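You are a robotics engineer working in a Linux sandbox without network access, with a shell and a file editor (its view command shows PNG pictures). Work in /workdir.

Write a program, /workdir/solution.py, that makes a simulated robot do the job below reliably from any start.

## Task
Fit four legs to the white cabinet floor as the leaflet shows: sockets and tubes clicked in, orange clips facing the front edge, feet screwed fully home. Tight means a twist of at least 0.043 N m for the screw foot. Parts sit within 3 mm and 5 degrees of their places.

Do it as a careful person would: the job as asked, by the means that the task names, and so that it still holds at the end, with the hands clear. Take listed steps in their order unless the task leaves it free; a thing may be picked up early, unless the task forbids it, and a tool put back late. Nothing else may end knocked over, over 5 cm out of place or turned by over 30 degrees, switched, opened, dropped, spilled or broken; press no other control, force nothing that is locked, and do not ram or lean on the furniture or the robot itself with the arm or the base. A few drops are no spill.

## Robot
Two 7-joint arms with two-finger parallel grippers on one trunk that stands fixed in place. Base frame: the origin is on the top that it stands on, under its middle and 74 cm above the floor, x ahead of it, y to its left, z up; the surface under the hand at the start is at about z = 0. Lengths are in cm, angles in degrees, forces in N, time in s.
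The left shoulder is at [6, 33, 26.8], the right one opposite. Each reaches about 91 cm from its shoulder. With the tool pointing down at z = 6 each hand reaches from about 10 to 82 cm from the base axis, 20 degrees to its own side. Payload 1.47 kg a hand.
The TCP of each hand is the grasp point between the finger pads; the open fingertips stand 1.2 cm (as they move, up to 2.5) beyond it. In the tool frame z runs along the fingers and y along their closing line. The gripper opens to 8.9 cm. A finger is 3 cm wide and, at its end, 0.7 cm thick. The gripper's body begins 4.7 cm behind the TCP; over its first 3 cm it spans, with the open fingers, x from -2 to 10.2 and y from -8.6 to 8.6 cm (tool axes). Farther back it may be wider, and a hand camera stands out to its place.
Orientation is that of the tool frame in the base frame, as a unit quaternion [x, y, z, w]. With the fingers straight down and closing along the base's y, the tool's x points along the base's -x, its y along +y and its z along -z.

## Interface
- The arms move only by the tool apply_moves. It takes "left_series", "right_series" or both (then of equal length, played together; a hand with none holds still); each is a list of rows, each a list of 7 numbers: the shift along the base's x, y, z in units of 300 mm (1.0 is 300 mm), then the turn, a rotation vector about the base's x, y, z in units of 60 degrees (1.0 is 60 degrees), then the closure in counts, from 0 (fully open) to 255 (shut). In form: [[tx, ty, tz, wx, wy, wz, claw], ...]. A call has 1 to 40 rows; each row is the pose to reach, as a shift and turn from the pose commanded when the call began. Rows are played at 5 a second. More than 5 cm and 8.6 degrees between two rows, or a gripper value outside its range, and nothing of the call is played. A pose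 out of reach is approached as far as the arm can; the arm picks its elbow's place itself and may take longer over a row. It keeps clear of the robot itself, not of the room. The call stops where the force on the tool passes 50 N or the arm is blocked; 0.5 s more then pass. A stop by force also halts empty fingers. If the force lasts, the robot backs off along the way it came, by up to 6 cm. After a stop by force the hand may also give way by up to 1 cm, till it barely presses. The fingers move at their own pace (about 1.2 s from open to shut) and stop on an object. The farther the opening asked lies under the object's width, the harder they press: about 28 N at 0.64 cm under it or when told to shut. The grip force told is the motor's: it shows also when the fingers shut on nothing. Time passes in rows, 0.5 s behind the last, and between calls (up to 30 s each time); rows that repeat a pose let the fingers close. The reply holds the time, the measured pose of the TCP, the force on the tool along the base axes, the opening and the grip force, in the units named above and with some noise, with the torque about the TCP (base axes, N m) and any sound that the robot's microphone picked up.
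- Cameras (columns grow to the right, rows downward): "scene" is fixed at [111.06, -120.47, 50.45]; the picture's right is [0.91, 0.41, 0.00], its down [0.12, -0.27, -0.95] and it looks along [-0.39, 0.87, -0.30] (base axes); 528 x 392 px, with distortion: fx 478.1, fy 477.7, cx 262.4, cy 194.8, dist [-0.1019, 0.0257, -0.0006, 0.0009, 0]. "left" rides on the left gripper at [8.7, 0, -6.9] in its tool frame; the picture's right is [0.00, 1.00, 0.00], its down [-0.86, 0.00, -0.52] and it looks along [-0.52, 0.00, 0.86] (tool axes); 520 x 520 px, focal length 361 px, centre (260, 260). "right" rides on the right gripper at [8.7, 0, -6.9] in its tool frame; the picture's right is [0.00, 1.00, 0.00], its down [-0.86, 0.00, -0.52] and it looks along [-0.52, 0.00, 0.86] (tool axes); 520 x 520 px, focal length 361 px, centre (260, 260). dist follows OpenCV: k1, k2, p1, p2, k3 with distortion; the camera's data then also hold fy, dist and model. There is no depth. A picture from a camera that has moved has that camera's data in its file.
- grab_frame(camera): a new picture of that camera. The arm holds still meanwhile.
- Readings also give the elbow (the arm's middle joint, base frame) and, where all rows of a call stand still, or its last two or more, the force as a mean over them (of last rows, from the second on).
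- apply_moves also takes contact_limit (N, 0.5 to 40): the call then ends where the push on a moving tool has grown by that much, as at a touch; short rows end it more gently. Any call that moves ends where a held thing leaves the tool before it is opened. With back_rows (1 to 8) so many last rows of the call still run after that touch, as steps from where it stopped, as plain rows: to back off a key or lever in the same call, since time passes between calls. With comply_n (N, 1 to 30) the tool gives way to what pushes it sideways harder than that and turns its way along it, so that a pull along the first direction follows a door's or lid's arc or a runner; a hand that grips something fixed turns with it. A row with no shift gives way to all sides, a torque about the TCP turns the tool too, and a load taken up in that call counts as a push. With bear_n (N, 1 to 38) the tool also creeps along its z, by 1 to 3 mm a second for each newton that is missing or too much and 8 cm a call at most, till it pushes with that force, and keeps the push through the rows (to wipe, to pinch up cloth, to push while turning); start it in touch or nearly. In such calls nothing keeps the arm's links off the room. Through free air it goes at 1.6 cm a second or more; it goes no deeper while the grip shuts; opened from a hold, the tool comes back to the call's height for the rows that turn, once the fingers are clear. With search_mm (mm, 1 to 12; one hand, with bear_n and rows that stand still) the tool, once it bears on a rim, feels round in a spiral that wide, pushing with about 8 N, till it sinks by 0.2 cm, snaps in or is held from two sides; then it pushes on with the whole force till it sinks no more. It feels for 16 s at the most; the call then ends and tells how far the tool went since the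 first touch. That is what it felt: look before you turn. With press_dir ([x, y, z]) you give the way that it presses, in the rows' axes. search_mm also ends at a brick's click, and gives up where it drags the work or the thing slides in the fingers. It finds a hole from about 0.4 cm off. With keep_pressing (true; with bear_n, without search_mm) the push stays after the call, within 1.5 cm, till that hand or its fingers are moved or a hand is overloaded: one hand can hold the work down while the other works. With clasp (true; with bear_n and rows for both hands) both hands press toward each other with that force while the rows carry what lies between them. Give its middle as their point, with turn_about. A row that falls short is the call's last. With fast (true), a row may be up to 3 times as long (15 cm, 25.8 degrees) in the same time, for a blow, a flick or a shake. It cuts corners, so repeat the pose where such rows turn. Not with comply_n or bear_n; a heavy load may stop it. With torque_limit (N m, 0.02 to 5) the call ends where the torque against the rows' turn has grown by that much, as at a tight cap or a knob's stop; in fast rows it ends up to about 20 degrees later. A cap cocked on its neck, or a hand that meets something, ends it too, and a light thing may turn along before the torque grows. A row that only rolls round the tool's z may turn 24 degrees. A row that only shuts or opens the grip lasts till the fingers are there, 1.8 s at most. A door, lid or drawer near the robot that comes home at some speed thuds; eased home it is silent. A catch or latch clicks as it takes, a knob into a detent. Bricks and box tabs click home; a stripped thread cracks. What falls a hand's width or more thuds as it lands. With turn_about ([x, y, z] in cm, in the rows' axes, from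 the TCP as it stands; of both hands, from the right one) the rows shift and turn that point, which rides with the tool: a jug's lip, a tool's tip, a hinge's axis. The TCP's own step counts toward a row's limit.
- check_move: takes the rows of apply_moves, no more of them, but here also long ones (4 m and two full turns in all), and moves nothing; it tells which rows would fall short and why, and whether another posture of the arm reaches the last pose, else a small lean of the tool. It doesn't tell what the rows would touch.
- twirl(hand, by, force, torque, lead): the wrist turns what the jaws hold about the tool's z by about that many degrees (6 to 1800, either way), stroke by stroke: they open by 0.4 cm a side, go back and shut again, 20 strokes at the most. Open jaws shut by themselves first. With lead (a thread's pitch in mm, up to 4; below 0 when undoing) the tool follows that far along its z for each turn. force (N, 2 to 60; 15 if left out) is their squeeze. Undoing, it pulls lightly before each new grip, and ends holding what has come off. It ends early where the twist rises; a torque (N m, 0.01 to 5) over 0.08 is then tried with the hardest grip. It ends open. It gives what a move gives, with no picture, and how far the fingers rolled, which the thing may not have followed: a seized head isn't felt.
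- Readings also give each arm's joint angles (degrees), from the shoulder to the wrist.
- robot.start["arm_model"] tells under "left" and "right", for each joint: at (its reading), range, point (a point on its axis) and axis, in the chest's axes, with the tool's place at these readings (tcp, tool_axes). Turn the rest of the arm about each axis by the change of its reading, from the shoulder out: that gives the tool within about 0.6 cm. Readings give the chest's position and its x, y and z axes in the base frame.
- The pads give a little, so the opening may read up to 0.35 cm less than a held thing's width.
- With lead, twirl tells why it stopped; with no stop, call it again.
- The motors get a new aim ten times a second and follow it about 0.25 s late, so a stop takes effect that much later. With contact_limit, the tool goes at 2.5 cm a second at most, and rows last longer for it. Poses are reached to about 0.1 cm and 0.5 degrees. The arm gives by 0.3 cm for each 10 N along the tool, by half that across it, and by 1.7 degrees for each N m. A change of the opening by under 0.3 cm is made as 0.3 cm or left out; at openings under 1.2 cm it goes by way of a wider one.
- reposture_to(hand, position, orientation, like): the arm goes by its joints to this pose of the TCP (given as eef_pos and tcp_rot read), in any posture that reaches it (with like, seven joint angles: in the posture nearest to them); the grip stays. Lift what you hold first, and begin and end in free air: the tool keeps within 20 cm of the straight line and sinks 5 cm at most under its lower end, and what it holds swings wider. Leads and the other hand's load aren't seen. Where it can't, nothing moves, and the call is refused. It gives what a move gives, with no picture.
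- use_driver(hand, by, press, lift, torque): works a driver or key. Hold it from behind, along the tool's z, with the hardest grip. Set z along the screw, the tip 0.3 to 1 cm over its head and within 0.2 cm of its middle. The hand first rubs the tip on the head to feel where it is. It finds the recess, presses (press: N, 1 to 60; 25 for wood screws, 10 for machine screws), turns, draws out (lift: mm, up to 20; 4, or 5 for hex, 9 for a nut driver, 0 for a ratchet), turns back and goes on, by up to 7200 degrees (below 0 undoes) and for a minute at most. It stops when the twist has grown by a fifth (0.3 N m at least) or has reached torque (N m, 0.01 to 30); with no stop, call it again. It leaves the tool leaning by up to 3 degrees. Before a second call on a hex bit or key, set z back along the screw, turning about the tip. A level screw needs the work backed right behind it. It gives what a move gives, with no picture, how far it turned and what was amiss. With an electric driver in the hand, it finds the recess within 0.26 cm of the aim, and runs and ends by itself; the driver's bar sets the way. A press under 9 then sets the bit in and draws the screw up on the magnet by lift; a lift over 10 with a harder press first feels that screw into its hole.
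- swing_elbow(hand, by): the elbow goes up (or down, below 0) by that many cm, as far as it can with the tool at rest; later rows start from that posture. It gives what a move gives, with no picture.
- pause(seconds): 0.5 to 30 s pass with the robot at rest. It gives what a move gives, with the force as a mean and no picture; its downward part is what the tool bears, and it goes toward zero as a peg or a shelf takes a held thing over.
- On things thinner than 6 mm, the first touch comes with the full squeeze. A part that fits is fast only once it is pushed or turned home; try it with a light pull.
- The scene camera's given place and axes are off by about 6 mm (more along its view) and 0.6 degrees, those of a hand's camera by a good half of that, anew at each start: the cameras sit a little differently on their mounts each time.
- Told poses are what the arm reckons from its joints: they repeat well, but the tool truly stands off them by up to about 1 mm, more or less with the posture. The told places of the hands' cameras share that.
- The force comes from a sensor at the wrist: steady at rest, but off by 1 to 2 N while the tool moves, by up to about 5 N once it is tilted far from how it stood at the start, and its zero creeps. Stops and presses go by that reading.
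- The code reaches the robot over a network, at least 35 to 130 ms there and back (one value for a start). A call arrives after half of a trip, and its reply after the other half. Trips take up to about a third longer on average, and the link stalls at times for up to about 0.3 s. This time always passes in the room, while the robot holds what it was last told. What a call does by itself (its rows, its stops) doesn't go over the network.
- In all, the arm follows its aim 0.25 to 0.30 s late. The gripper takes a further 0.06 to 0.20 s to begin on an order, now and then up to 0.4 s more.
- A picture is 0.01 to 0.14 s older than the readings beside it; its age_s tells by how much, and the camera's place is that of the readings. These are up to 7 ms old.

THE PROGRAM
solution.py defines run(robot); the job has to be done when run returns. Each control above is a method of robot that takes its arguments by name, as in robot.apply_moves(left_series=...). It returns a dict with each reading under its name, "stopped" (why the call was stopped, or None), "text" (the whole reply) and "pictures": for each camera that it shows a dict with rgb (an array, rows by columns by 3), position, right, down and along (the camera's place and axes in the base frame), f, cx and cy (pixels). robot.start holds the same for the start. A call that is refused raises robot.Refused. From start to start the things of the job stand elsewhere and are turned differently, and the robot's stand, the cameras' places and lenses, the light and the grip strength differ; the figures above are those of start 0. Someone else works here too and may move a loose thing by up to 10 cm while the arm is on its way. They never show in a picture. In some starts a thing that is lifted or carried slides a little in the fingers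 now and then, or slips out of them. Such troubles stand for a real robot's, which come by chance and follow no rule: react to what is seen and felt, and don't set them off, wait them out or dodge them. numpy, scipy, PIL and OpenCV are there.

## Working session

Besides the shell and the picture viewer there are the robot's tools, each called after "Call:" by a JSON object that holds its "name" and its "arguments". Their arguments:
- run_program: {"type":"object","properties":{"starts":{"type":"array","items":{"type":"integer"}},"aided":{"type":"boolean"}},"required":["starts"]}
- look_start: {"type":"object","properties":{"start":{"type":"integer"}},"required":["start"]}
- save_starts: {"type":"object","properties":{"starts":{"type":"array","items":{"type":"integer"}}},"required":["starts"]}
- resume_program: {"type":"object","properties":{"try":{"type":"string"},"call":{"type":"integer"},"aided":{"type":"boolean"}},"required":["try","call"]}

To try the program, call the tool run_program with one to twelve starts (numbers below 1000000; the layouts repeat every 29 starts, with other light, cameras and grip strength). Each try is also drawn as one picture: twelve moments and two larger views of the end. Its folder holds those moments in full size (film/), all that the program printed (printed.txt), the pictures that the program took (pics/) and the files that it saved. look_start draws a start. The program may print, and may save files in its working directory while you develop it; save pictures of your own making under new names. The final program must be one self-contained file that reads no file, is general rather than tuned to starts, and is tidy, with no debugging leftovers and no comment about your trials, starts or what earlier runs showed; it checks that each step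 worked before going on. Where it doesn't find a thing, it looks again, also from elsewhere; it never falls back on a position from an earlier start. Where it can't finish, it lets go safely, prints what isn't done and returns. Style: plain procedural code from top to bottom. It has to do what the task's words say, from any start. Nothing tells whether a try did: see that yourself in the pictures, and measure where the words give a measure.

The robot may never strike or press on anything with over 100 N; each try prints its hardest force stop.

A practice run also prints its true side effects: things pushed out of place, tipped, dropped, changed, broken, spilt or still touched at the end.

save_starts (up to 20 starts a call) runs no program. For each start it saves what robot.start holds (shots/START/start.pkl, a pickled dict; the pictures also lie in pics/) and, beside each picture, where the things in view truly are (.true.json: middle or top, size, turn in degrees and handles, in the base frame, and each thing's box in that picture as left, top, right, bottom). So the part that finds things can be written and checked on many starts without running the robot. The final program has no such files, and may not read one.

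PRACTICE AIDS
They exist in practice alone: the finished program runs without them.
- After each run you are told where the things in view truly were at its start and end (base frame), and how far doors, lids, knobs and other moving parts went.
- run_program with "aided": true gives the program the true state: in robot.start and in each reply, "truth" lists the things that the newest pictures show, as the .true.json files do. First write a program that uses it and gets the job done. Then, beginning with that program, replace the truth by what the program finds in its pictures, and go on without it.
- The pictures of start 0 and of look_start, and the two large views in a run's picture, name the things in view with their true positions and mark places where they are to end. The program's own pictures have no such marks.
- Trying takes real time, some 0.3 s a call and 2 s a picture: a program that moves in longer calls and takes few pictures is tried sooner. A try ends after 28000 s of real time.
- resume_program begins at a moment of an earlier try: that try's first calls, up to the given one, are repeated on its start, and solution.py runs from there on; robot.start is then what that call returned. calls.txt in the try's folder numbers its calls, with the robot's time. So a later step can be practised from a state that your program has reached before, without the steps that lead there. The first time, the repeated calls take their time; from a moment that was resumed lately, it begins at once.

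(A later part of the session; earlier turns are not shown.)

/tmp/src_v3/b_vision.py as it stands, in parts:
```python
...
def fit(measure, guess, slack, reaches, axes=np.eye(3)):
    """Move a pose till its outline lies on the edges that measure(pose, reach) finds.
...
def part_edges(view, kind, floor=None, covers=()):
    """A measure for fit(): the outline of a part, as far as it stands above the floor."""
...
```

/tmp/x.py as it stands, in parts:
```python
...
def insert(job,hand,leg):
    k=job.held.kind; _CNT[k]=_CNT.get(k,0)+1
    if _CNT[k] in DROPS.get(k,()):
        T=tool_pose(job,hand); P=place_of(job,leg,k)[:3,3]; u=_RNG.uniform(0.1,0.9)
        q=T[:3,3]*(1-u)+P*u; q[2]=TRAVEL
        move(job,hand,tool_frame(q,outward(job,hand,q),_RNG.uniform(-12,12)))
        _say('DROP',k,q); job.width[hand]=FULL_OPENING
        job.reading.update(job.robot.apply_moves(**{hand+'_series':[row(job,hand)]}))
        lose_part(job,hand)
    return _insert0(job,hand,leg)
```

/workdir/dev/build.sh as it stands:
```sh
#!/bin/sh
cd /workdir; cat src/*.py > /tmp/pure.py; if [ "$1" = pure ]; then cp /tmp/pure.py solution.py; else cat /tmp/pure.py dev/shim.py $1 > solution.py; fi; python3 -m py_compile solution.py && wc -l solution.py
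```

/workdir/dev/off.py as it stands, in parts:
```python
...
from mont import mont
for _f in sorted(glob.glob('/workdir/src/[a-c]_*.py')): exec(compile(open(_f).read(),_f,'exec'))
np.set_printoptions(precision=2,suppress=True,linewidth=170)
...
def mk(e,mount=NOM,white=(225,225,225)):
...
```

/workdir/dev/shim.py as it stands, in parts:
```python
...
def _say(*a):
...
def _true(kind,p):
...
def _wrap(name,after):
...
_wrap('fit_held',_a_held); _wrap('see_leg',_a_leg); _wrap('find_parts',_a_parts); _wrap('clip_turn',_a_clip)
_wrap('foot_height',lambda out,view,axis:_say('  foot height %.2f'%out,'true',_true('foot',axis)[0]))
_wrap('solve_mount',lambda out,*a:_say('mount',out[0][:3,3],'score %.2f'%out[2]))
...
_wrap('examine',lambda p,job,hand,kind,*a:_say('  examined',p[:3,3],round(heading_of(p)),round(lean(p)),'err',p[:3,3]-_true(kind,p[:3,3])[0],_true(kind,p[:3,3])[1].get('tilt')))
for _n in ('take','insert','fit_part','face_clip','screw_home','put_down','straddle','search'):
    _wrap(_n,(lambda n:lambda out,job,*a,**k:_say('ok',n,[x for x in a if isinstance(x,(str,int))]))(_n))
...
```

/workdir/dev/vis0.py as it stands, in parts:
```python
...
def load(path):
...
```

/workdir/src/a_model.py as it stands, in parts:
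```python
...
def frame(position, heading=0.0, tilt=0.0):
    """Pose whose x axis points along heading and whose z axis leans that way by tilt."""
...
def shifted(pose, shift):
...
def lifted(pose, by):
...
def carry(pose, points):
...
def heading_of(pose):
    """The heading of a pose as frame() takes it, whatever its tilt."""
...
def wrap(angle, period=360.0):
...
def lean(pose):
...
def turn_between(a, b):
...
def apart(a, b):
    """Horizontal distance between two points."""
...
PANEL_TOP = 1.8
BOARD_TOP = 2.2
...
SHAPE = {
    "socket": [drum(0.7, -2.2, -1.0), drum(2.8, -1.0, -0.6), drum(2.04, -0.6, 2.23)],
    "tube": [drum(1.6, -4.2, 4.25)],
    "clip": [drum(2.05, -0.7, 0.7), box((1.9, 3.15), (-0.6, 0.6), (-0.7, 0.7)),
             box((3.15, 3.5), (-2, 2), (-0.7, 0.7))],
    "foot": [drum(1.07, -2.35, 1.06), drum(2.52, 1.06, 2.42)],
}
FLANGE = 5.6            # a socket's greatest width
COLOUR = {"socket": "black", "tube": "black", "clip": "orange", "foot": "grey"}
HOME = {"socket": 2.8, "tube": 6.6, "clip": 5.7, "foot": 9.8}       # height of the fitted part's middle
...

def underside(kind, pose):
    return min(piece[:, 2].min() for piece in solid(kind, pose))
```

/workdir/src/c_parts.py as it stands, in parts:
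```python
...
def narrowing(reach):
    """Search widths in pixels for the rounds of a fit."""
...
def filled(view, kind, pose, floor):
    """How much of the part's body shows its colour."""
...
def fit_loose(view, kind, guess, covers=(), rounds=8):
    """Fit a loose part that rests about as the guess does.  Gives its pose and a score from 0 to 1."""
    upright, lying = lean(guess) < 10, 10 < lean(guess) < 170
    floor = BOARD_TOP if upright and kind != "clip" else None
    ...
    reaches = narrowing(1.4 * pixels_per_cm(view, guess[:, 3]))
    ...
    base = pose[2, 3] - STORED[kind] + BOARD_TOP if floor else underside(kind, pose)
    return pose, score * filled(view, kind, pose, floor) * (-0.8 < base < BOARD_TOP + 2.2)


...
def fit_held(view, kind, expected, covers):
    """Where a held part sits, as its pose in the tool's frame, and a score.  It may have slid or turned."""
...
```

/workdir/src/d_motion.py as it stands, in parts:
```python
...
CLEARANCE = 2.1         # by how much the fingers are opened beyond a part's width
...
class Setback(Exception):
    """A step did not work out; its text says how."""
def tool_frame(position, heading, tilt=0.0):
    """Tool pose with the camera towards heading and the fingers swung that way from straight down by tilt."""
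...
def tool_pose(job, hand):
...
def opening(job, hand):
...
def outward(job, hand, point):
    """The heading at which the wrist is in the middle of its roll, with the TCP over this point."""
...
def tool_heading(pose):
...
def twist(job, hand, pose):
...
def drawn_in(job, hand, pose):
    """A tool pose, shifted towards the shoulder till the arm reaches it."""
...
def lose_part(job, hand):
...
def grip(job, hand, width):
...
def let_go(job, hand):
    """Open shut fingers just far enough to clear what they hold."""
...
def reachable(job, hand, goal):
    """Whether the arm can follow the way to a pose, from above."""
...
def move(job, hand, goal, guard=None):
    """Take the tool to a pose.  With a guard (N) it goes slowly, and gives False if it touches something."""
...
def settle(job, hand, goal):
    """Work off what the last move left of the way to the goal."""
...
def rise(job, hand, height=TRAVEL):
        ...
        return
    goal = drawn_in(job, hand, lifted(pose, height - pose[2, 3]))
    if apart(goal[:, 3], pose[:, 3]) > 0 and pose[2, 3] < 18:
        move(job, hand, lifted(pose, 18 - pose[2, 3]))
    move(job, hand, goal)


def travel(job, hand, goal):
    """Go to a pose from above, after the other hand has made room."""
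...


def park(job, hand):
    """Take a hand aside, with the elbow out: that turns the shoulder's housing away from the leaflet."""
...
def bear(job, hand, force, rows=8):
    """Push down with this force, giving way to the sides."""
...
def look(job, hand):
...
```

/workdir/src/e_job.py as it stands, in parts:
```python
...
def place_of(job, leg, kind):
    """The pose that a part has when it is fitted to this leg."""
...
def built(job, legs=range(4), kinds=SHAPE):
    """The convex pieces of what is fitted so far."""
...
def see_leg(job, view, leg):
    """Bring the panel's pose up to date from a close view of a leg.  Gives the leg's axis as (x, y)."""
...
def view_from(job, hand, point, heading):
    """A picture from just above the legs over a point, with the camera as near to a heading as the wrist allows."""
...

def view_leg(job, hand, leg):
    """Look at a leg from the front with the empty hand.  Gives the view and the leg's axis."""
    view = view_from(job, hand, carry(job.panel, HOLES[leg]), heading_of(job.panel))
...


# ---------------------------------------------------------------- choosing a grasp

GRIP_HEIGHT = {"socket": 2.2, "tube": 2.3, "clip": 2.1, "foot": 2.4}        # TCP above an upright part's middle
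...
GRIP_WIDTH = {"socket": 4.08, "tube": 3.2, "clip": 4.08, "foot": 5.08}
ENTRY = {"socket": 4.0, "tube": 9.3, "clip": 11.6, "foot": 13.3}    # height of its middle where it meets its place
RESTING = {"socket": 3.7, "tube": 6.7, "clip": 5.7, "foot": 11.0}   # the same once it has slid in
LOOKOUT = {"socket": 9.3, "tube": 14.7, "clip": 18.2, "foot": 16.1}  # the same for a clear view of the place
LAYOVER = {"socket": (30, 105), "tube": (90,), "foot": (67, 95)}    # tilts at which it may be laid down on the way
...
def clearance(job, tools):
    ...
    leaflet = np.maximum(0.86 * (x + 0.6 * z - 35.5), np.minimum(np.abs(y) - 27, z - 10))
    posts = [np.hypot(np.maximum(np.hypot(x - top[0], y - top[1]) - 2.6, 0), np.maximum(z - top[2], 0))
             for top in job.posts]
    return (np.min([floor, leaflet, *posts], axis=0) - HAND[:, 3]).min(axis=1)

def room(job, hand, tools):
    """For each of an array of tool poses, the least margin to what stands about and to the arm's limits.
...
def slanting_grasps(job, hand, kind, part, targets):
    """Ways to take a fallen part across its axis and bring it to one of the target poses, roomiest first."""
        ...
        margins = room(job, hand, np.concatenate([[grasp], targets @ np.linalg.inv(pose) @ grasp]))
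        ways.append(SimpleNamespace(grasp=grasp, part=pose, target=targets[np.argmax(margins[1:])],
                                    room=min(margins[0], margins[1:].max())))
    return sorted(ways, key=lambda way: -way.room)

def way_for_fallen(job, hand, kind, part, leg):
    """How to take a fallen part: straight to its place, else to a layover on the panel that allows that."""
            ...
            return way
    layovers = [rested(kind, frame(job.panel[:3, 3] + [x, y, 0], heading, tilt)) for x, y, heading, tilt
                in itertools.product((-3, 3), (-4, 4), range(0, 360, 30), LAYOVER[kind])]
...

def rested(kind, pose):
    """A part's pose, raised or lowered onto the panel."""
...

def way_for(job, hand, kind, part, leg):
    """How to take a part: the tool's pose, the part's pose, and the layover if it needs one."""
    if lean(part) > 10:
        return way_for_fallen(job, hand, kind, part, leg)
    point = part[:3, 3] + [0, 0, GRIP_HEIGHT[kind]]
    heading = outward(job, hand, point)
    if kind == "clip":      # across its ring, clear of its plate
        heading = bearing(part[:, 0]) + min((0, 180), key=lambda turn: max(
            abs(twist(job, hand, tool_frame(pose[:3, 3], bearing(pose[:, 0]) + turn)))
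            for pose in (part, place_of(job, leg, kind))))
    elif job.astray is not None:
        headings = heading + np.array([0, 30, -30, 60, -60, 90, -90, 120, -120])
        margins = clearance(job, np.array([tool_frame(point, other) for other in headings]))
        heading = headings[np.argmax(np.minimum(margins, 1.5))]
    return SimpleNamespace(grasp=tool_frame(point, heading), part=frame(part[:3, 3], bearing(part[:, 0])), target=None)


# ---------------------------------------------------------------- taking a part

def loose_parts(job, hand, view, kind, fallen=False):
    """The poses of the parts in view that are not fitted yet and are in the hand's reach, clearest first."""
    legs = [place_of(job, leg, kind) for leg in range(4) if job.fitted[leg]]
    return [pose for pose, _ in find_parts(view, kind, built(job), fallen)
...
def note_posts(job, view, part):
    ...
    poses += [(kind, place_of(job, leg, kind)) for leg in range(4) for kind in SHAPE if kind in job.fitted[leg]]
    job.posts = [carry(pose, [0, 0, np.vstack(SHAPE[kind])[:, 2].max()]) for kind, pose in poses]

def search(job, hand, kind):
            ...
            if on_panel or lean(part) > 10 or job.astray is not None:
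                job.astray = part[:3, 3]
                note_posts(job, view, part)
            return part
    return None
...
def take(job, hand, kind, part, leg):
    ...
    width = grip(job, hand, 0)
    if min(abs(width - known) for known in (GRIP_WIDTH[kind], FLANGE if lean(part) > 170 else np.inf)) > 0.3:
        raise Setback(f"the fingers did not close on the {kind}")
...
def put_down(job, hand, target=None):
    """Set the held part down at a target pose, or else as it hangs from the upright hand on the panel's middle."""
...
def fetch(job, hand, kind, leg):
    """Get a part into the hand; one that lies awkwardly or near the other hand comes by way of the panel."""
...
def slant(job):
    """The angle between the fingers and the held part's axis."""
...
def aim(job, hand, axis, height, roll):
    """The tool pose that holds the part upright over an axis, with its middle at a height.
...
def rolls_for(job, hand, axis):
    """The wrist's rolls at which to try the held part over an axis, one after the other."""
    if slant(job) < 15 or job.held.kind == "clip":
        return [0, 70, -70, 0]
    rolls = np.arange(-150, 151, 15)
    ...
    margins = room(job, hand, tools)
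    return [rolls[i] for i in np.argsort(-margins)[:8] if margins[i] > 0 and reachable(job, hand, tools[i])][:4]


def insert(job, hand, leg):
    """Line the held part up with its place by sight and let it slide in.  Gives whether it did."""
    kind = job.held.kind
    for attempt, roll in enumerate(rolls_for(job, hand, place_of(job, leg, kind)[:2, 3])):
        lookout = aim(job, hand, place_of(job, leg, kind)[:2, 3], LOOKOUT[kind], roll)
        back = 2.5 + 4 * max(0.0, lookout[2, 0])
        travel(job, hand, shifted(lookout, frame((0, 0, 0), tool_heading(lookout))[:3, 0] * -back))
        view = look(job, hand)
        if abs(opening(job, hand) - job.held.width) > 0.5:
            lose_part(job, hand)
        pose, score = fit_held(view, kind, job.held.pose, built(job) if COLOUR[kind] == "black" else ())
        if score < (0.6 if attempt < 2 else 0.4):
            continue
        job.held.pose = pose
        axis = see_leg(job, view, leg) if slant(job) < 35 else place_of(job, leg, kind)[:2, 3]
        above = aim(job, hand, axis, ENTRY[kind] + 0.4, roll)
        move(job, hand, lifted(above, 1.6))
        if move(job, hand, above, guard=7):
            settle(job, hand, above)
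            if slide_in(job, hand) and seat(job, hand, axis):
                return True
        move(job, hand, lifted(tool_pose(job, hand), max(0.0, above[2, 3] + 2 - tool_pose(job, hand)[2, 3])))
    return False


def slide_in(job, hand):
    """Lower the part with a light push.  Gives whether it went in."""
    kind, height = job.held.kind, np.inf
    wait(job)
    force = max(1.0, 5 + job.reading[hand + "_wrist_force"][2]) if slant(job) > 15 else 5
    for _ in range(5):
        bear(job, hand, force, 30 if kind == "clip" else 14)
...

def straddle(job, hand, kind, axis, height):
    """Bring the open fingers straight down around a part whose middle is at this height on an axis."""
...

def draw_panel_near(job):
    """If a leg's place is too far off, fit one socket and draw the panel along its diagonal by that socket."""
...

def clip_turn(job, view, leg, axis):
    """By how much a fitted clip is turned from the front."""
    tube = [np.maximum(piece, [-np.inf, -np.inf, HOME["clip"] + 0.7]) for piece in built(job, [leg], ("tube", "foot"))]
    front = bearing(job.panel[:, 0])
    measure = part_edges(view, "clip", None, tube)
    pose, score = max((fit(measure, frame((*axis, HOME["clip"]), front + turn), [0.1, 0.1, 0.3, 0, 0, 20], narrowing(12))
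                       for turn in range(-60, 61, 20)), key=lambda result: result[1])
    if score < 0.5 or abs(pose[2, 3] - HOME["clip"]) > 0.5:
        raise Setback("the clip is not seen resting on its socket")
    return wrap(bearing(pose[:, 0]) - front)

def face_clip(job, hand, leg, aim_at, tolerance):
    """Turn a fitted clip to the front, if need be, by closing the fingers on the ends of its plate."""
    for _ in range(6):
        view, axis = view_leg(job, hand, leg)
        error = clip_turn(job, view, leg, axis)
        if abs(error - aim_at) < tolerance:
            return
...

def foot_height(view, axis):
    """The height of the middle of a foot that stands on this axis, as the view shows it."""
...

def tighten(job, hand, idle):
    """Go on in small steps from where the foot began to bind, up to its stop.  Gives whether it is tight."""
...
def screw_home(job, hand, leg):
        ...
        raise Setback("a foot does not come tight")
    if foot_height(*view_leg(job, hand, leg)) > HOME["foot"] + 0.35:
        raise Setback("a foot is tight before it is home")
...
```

```bash
cd /workdir; cat > dev/ed.py <<'EOF'
def sub(path, old, new):
    s=open(path).read()
    assert s.count(old)==1, (path, old[:60], s.count(old))
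    open(path,'w').write(s.replace(old,new))
def between(path, start, end, new):
    s=open(path).read(); i=s.index(start); j=s.index(end,i)
    open(path,'w').write(s[:i]+new+s[j:])
A,B,C,D,E=['/workdir/src/'+f for f in ('a_model.py','b_vision.py','c_parts.py','d_motion.py','e_job.py')]
EOF
python3 - <<'EOF'
exec(open('/workdir/dev/ed.py').read())
sub(A,'FLANGE = 5.6            # a socket\'s greatest width\n','')
sub(A,'''def underside(kind, pose):''','''def summit(kind, pose):
    """The middle of an upright part's top."""
    return carry(pose, [0, 0, np.vstack(SHAPE[kind])[:, 2].max()])


def underside(kind, pose):''')
sub(C,'(-0.8 < base < BOARD_TOP + 2.2)','(-0.8 < base < BOARD_TOP + 3.8)')
between(D,'''    goal = drawn_in(job, hand, lifted(pose, height''','def travel','''    goal = drawn_in(job, hand, lifted(pose, height - pose[2, 3]))
    if apart(goal[:, 3], pose[:, 3]) > 0 and pose[2, 3] < 17:
        move(job, hand, drawn_in(job, hand, lifted(pose, 18 - pose[2, 3])))
    move(job, hand, goal)


''')
sub(E,'''# ---------------------------------------------------------------- choosing a grasp
''','''def fit_seated(job, view, kind, leg, axis):
    """Fit a part that sits on a leg's axis, home or not yet.  Gives its pose and a score."""
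    floor, covers, turns = PANEL_TOP, [], (0,)
    if kind == "clip":
        covers = [np.maximum(piece, [-np.inf, -np.inf, HOME[kind] + 0.7]) for piece in built(job, [leg], ("tube", "foot"))]
        turns = range(-60, 61, 20)
    elif kind != "socket":
        below = "socket" if kind == "tube" else "tube"
        floor = summit(below, place_of(job, leg, below))[2]
    measure, slack = part_edges(view, kind, floor, covers), [0.1, 0.1, 0.4, 0, 0, 20 * (kind == "clip")]
    return max((fit(measure, frame((*axis, height), heading_of(job.panel) + turn), slack, narrowing(10))
                for height in np.arange(HOME[kind], RESTING[kind] + 0.5, 0.6) for turn in turns),
               key=lambda result: result[1])


# ---------------------------------------------------------------- choosing a grasp
''')
sub(E,'''ENTRY = {''','''WIDE_GRIP = 5.6         # across a socket's flange, or along a clip
ENTRY = {''')
sub(E,'''    posts = [np.hypot(np.maximum(np.hypot(x - top[0], y - top[1]) - 2.6, 0), np.maximum(z - top[2], 0))
             for top in job.posts]''','''    posts = [np.hypot(np.maximum(np.hypot(x - top[0], y - top[1]) - radius, 0), np.maximum(z - top[2], 0))
             for top, radius in job.posts]''')
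sub(E,'''    job.posts = [carry(pose, [0, 0, np.vstack(SHAPE[kind])[:, 2].max()]) for kind, pose in poses]''',
'''    job.posts = [(summit(kind, pose), GRIP_WIDTH[kind] / 2) for kind, pose in poses]''')
sub(E,'''        ways.append(SimpleNamespace(grasp=grasp, part=pose, target=targets[np.argmax(margins[1:])],
''','''        ways.append(SimpleNamespace(grasp=grasp, part=pose, target=targets[np.argmax(margins[1:])],
                                    width=WIDE_GRIP if lean(part) > 170 else GRIP_WIDTH[kind],
''')
between(E,'''    layovers = [rested(kind''','def rested','''    layovers = np.array([rested(kind, frame(job.panel[:3, 3] + [x, y, 0], heading, tilt)) for x, y, heading, tilt
                         in itertools.product((-3, 3), (-4, 4), range(0, 360, 30), LAYOVER[kind])])
    onward = np.array([slanting_grasps(job, job.hand_for[leg], kind, pose, places)[0].room for pose in layovers])
    for targets in (layovers[onward >= min(1.8, onward.max() - 0.3)], layovers):
        for way in slanting_grasps(job, hand, kind, part, targets)[:8]:
            if way.room > -0.5 and reachable(job, hand, way.grasp):
                return way
    raise Setback(f"the fallen {kind} lies where it cannot be taken")


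''')
between(E,'def way_for(job','# ---------------------------------------------------------------- taking a part','''def way_for(job, hand, kind, part, leg):
    """How to take a part: the tool's pose, the part's pose, its width there, and the layover if it needs one.

    An upright one is taken from above, a clip across its ring; one that is astray, as its neighbours allow.
    """
    if lean(part) > 10:
        return way_for_fallen(job, hand, kind, part, leg)
    if kind == "clip":
        part = frame(part[:3, 3], heading_of(part))
        holds = sorted((tool_frame((0, 0, GRIP_HEIGHT[kind]), turn) for turn in (0, 180)), key=lambda hold: max(
            abs(twist(job, hand, pose @ hold)) for pose in (part, place_of(job, leg, kind))))
        holds += [tool_frame((0.72, 0, GRIP_HEIGHT[kind]), turn) for turn in (90, -90)]
    else:
        part = frame(part[:3, 3], outward(job, hand, part[:, 3]))
        holds = [tool_frame((0, 0, GRIP_HEIGHT[kind]), turn) for turn in (0, 30, -30, 60, -60, 90, -90, 120, -120)]
    hold = holds[0]
    if job.astray is not None:
        hold = max(holds, key=lambda hold: min(0.5, room(job, hand, (part @ hold)[None])[0]))
    return SimpleNamespace(grasp=part @ hold, part=part, target=None, width=WIDE_GRIP if hold[0, 3] else GRIP_WIDTH[kind])


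''')
sub(E,'''    job.astray = part[:3, 3]
    job.width[hand] += 1.2 * (lean(part) > 170)
''','''    job.astray, job.width[hand] = part[:3, 3], way.width + CLEARANCE
''')
sub(E,'''    if min(abs(width - known) for known in (GRIP_WIDTH[kind], FLANGE if lean(part) > 170 else np.inf)) > 0.3:''',
'''    if not GRIP_WIDTH[kind] - 0.4 < width < way.width + 0.3:''')
sub(E,'''            view_leg(job, hand, leg)
        layover''','''            with contextlib.suppress(Setback):
                view_leg(job, hand, leg)
        layover''')
sub(E,'''    if slant(job) < 15 or job.held.kind == "clip":
        return [0, 70, -70, 0]''','''    if slant(job) < 6 or job.held.kind == "clip":
        return [0, 70, -70]''')
sub(E,'''reachable(job, hand, tools[i])][:4]''','''reachable(job, hand, tools[i])][:3]''')
between(E,'def insert(job','def slide_in','''def insert(job, hand, leg):
    """Line the held part up with its place by sight, let it slide in and seat it.  Gives whether it did."""
    kind = job.held.kind
    for attempt in range(5):
        rolls = rolls_for(job, hand, place_of(job, leg, kind)[:2, 3])
        if not rolls:
            break
        roll = rolls[attempt % len(rolls)]
        lookout = aim(job, hand, place_of(job, leg, kind)[:2, 3], LOOKOUT[kind], roll)
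        back = 2.5 + 4 * max(0.0, lookout[2, 0])
        travel(job, hand, shifted(lookout, frame((0, 0, 0), tool_heading(lookout))[:3, 0] * -back))
        view = look(job, hand)
        if abs(opening(job, hand) - job.held.width) > 0.5:
            lose_part(job, hand)
        pose, score = fit_held(view, kind, job.held.pose, built(job) if COLOUR[kind] == "black" else ())
        if score < (0.6 if attempt < 2 else 0.4):
            continue
        turned, job.held.pose = turn_between(job.held.pose, pose), pose
        if turned > 8 and attempt < 3:      # the hand's approach has to be chosen anew
            continue
        axis = see_leg(job, view, leg) if slant(job) < 35 else place_of(job, leg, kind)[:2, 3]
        above = aim(job, hand, axis, ENTRY[kind] + 0.4, roll)
        if move(job, hand, lifted(above, 1.6), guard=7) and move(job, hand, above, guard=7):
            settle(job, hand, above)
            if slide_in(job, hand) and seat(job, hand, leg):
                return True
        move(job, hand, lifted(tool_pose(job, hand), max(0.0, above[2, 3] + 2 - tool_pose(job, hand)[2, 3])))
    return False


''')
between(E,'def straddle(job','def draw_panel_near','''def straddle(job, hand, kind, part):
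    """Bring the open fingers straight down around a part that sits on a leg.  Gives its pose in the tool's frame."""
    hold = tool_frame((0, 0, GRIP_HEIGHT[kind]), 0)
    grasp = frame(part[:3, 3], heading_of(part) if kind == "clip" else outward(job, hand, part[:, 3])) @ hold
    job.width[hand] = GRIP_WIDTH[kind] + CLEARANCE
    travel(job, hand, lifted(grasp, 6))
    if not move(job, hand, grasp, guard=7):
        raise Setback(f"a finger met something beside the {kind}")
    return np.linalg.inv(hold)


def retake(job, hand, kind, leg):
    """If a part is seen to sit loose in its place, grip it there from straight above.  Gives whether it does."""
    place = place_of(job, leg, kind)
    view = view_from(job, hand, place[:3, 3], heading_of(place))
    part, score = fit_seated(job, view, kind, leg, place[:2, 3])
    if score < 0.6 or filled(view, kind, part, part[2, 3]) < 0.5 * (kind != "clip"):
        return False
    pose = straddle(job, hand, kind, part)
    width = grip(job, hand, 0)
    if abs(width - GRIP_WIDTH[kind]) > 0.3:
        raise Setback(f"the fingers did not close on the {kind}")
    job.held, job.astray = SimpleNamespace(kind=kind, width=width, pose=pose), None
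    return True


def seat(job, hand, leg):
    """Hold the part that has slid in from straight above, and click it home if it is of that sort."""
    kind = job.held.kind
    if slant(job) > 15:
        let_go(job, hand)
        job.astray = place_of(job, leg, kind)[:3, 3]
        park(job, hand)
        if not retake(job, hand, kind, leg):
            raise Setback(f"the {kind} did not stay in its place")
    if kind not in ("socket", "tube"):
        return True
    clicked = any("snap" in bear(job, hand, force)["text"] for force in (12, 18, 22, 25, 28))
    bear(job, hand, 2)
    return clicked


def fit_part(job, hand, kind, leg):
    """Fetch a part, unless one has fallen into its place, and fit it to a leg.  The opened fingers stay around it."""
    if job.held and (job.working != hand or slant(job) > 6):
        put_down(job, job.working)
    elif not job.held and job.astray is not None and retake(job, hand, kind, leg) and seat(job, hand, leg):
        return finish_part(job, hand, kind, leg)
    if not job.held:
        fetch(job, hand, kind, leg)
    if not insert(job, hand, leg):
        job.lost = True
        raise Setback(f"the {kind} would not go in")
    job.fitted[leg].append(kind)
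    let_go(job, hand)


''')
sub(E,'''    if job.held and (job.working != hand or slant(job) > 6):
        put_down(job, job.working)
    elif not job.held and job.astray is not None and retake(job, hand, kind, leg) and seat(job, hand, leg):
        return finish_part(job, hand, kind, leg)
    if not job.held:
        fetch(job, hand, kind, leg)
    if not insert(job, hand, leg):
        job.lost = True
        raise Setback(f"the {kind} would not go in")
''','''    if job.held and (job.working != hand or slant(job) > 6):
        put_down(job, job.working)
    if job.astray is None or not (retake(job, hand, kind, leg) and seat(job, hand, leg)):
        if not job.held:
            fetch(job, hand, kind, leg)
        if not insert(job, hand, leg):
            job.lost = True
            raise Setback(f"the {kind} would not go in")
''')
between(E,'def clip_turn(job','def face_clip','''def clip_turn(job, view, leg, axis):
    """By how much a fitted clip is turned from the front."""
    pose, score = fit_seated(job, view, "clip", leg, axis)
    if score < 0.5 or abs(pose[2, 3] - HOME["clip"]) > 0.5:
        raise Setback("the clip is not seen resting on its socket")
    return wrap(heading_of(pose) - heading_of(job.panel))


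''')
between(E,'def foot_height(view','def tighten','''def see_foot(job, hand, leg):
    """The pose of the foot that stands in a leg's tube."""
    view, axis = view_leg(job, hand, leg)
    pose, score = fit_seated(job, view, "foot", leg, axis)
    if score < 0.4:
        raise Setback("the foot is not seen on its tube")
    return pose


''')
sub(E,'''        view, axis = view_leg(job, hand, leg)
        straddle(job, hand, "foot", axis, foot_height(view, axis))
''','''        straddle(job, hand, "foot", see_foot(job, hand, leg))
''')
sub(E,'''foot_height(*view_leg(job, hand, leg)) > HOME''','''see_foot(job, hand, leg)[2, 3] > HOME''')
sub('/workdir/dev/shim.py',"""_wrap('foot_height',lambda out,view,axis:_say('  foot height %.2f'%out,'true',_true('foot',axis)[0]))""",
"""_wrap('see_foot',lambda out,*a:_say('  foot height %.2f'%out[2,3],'true',_true('foot',out[:2,3])[0]))
_wrap('fit_seated',lambda out,job,view,kind,*a:_say('  seated',kind,out[0][:3,3],'score %.2f'%out[1],'filled %.2f'%filled(view,kind,out[0],out[0][2,3]),'true',_true(kind,out[0][:3,3])[0]))""")
sub('/workdir/dev/shim.py',"'straddle','search')","'straddle','search','retake')")
EOF
dev/build.sh /tmp/x.py; python3 dev/pic.py 027_start24:61:socket 027_start24:54:socket; python3 - <<'EOF'
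exec(open('/workdir/dev/off.py').read())
for f in ('d_motion','e_job'): exec(open(f'/workdir/src/{f}.py').read())
# fit_seated on the logged leg views: with and without the part there
for run in ('025_start30','025_start33','025_start56','025_start41'):
  L=pickle.load(open(f'/workdir/runs/{run}/log.pkl','rb'))
  for e in L:
    if 'view_leg' not in e['tag']: continue
    v=mk(e,e['mount'],e['white']); job=SimpleNamespace(panel=e['panel'],fitted=e['fitted'],held=None)
    leg=min(range(4),key=lambda l:apart(place_of(job,l,'tube')[:,3],v.tool[:,3])); ax=see_leg(job,v,leg); o=[]
    for k in ('tube','clip','foot'):
        p,s=fit_seated(job,v,k,leg,ax); o.append('%s%s z%.2f s%.2f f%.2f h%.1f'%(k,'*' if k in job.fitted[leg] else ' ',p[2,3],s,filled(v,k,p,p[2,3]),wrap(heading_of(p)-heading_of(job.panel))))
    print(run[-2:],e['n'],' | '.join(o))
EOF
```

```text
1464 solution.py
027_start24:61:socket [(array([ 59.07, -37.36,   5.35]), 24, np.float64(0.54)), (array([ 49.06, -45.68,   2.64]), 110, np.float64(0.42)), (array([ 46.36, -35.63,   3.23]), 99, np.float64(0.36))] [(array([ 58.5, -37.4,   6.4]), 0), (array([57.8, 18.3,  3.2]), 0), (array([ 58.5, -37. ,   3.2]), 0), (array([57.6, 27.1,  3.2]), 0)]
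027_start24:54:socket [(array([ 58.55, -37.36,   6.5 ]), 0, np.float64(1.0)), (array([ 50.13, -46.65,   2.15]), 121, np.float64(0.48)), (array([ 30.18, -54.25,   4.52]), 107, np.float64(0.37))] [(array([ 58.5, -37.4,   6.4]), 0), (array([57.8, 18.3,  3.2]), 0), (array([ 58.5, -37. ,   3.2]), 0), (array([57.6, 27.1,  3.2]), 0)]
30 262 tube* z6.43 s0.75 f1.00 h-0.0 | clip* z5.62 s0.97 f0.60 h1.1 | foot  z11.01 s0.09 f0.72 h0.0
30 288 tube* z6.44 s0.71 f1.00 h-0.0 | clip* z5.59 s0.94 f0.60 h0.8 | foot  z10.85 s0.12 f0.62 h-0.0
30 344 tube* z8.19 s0.37 f1.00 h-0.0 | clip* z5.55 s0.94 f0.52 h0.7 | foot* z9.76 s0.86 f1.00 h0.0
30 412 tube* z6.25 s0.10 f1.00 h-0.0 | clip  z5.70 s0.00 f0.00 h-60.0 | foot* z9.75 s0.62 f1.00 h0.0
30 476 tube* z8.13 s0.24 f1.00 h0.0 | clip* z5.57 s0.94 f0.52 h-0.4 | foot* z9.79 s0.90 f1.00 h0.0
30 538 tube* z6.32 s0.11 f0.83 h-0.0 | clip  z5.70 s0.00 f0.00 h-60.0 | foot* z9.84 s0.85 f1.00 h0.0
30 542 tube* z8.38 s0.32 f0.93 h0.0 | clip* z5.61 s0.93 f0.51 h-0.3 | foot* z9.81 s0.87 f1.00 h0.0
30 548 tube* z8.19 s0.38 f1.00 h0.0 | clip* z5.59 s0.92 f0.52 h0.5 | foot* z9.78 s0.87 f1.00 h0.0
33 257 tube* z6.49 s0.66 f1.00 h0.0 | clip* z5.62 s0.91 f0.61 h1.3 | foot  z11.16 s0.14 f0.71 h0.0
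33 288 tube* z6.40 s0.71 f1.00 h-0.0 | clip* z5.55 s0.96 f0.60 h0.9 | foot  z11.10 s0.14 f0.71 h-0.0
33 353 tube* z8.30 s0.31 f1.00 h0.0 | clip* z5.46 s0.91 f0.54 h0.1 | foot* z9.78 s0.90 f1.00 h-0.0
33 492 tube* z6.29 s0.10 f1.00 h-0.0 | clip  z5.70 s0.00 f0.00 h-60.0 | foot* z9.76 s0.76 f1.00 h-0.0
33 552 tube* z8.35 s0.18 f1.00 h-0.0 | clip* z5.55 s0.93 f0.52 h1.0 | foot* z9.79 s0.85 f1.00 h0.0
33 616 tube* z6.40 s0.09 f1.00 h0.0 | clip  z5.70 s0.00 f0.00 h-60.0 | foot* z9.84 s0.77 f1.00 h-0.0
33 620 tube* z8.34 s0.20 f1.00 h-0.0 | clip* z5.62 s0.89 f0.52 h1.5 | foot* z9.89 s0.84 f1.00 h0.0
33 626 tube* z8.25 s0.35 f1.00 h-0.0 | clip* z5.50 s0.94 f0.54 h-0.0 | foot* z9.77 s0.90 f1.00 h0.0
56 268 tube* z6.39 s0.73 f1.00 h0.0 | clip* z5.56 s0.96 f0.61 h0.8 | foot  z11.06 s0.10 f0.67 h-0.0
56 302 tube* z6.42 s0.65 f1.00 h0.0 | clip* z5.58 s0.90 f0.61 h1.3 | foot  z11.37 s0.14 f0.71 h0.0
56 365 tube* z8.46 s0.19 f1.00 h0.0 | clip* z5.58 s0.88 f0.52 h0.6 | foot* z9.76 s0.79 f1.00 h0.0
56 455 tube* z6.45 s0.06 f1.00 h-0.0 | clip  z5.70 s0.00 f0.00 h-60.0 | foot* z9.77 s0.56 f1.00 h0.0
56 515 tube* z8.27 s0.30 f1.00 h-0.0 | clip* z5.54 s0.92 f0.52 h0.4 | foot* z9.77 s0.92 f1.00 h0.0
56 573 tube* z6.31 s0.14 f1.00 h0.0 | clip  z5.70 s0.00 f0.00 h-60.0 | foot* z9.76 s0.79 f1.00 h0.0
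56 577 tube* z8.28 s0.32 f1.00 h-0.0 | clip* z5.49 s0.94 f0.51 h0.5 | foot* z9.76 s0.91 f1.00 h-0.0
56 583 tube* z8.27 s0.18 f1.00 h0.0 | clip* z5.54 s0.86 f0.51 h0.7 | foot* z9.76 s0.76 f1.00 h0.0
41 264 tube* z6.61 s0.72 f1.00 h0.0 | clip* z5.77 s0.91 f0.60 h1.0 | foot  z10.85 s0.10 f0.66 h-0.0
41 288 tube* z6.39 s0.65 f1.00 h0.0 | clip* z5.54 s0.89 f0.61 h0.9 | foot  z11.17 s0.14 f0.72 h0.0
41 346 tube* z8.28 s0.20 f0.99 h-0.0 | clip* z5.57 s0.88 f0.50 h-0.9 | foot* z9.74 s0.88 f1.00 h0.0
41 409 tube* z6.87 s0.09 f1.00 h-0.0 | clip  z5.70 s0.00 f0.00 h-60.0 | foot* z9.75 s0.72 f1.00 h0.0
41 471 tube* z8.33 s0.29 f1.00 h-0.0 | clip* z5.64 s0.89 f0.53 h0.7 | foot* z9.90 s0.91 f1.00 h0.0
41 534 tube* z7.02 s0.14 f0.93 h-0.0 | clip  z5.70 s0.00 f0.00 h-60.0 | foot* z9.85 s0.88 f1.00 h0.0
41 538 tube* z8.37 s0.27 f1.00 h0.0 | clip* z5.70 s0.90 f0.54 h0.2 | foot* z9.80 s0.86 f1.00 h0.0
41 544 tube* z7.47 s0.15 f1.00 h0.0 | clip* z5.54 s0.85 f0.52 h-0.8 | foot* z9.84 s0.86 f1.00 h0.0
```

```bash
cd /workdir; python3 - <<'EOF'
exec(open('/workdir/dev/ed.py').read())
sub(E,'''    if score < 0.6 or filled(view, kind, part, part[2, 3]) < 0.5 * (kind != "clip"):''','''    if score < 0.5:''')
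sub('/workdir/dev/drop.py',"u=_RNG.uniform(0.1,0.9)","u=min(1.0,max(0.0,_RNG.uniform(-0.1,1.15)))")
sub('/workdir/dev/drop.py',"_RNG.uniform(-12,12)","_RNG.uniform(-6,6)")
EOF
(echo "SEED=0; DROPS={'foot':(1,3,5),'clip':(1,3)}"; cat dev/drop.py) > /tmp/x.py; dev/build.sh /tmp/x.py
```

```text
1464 solution.py
```

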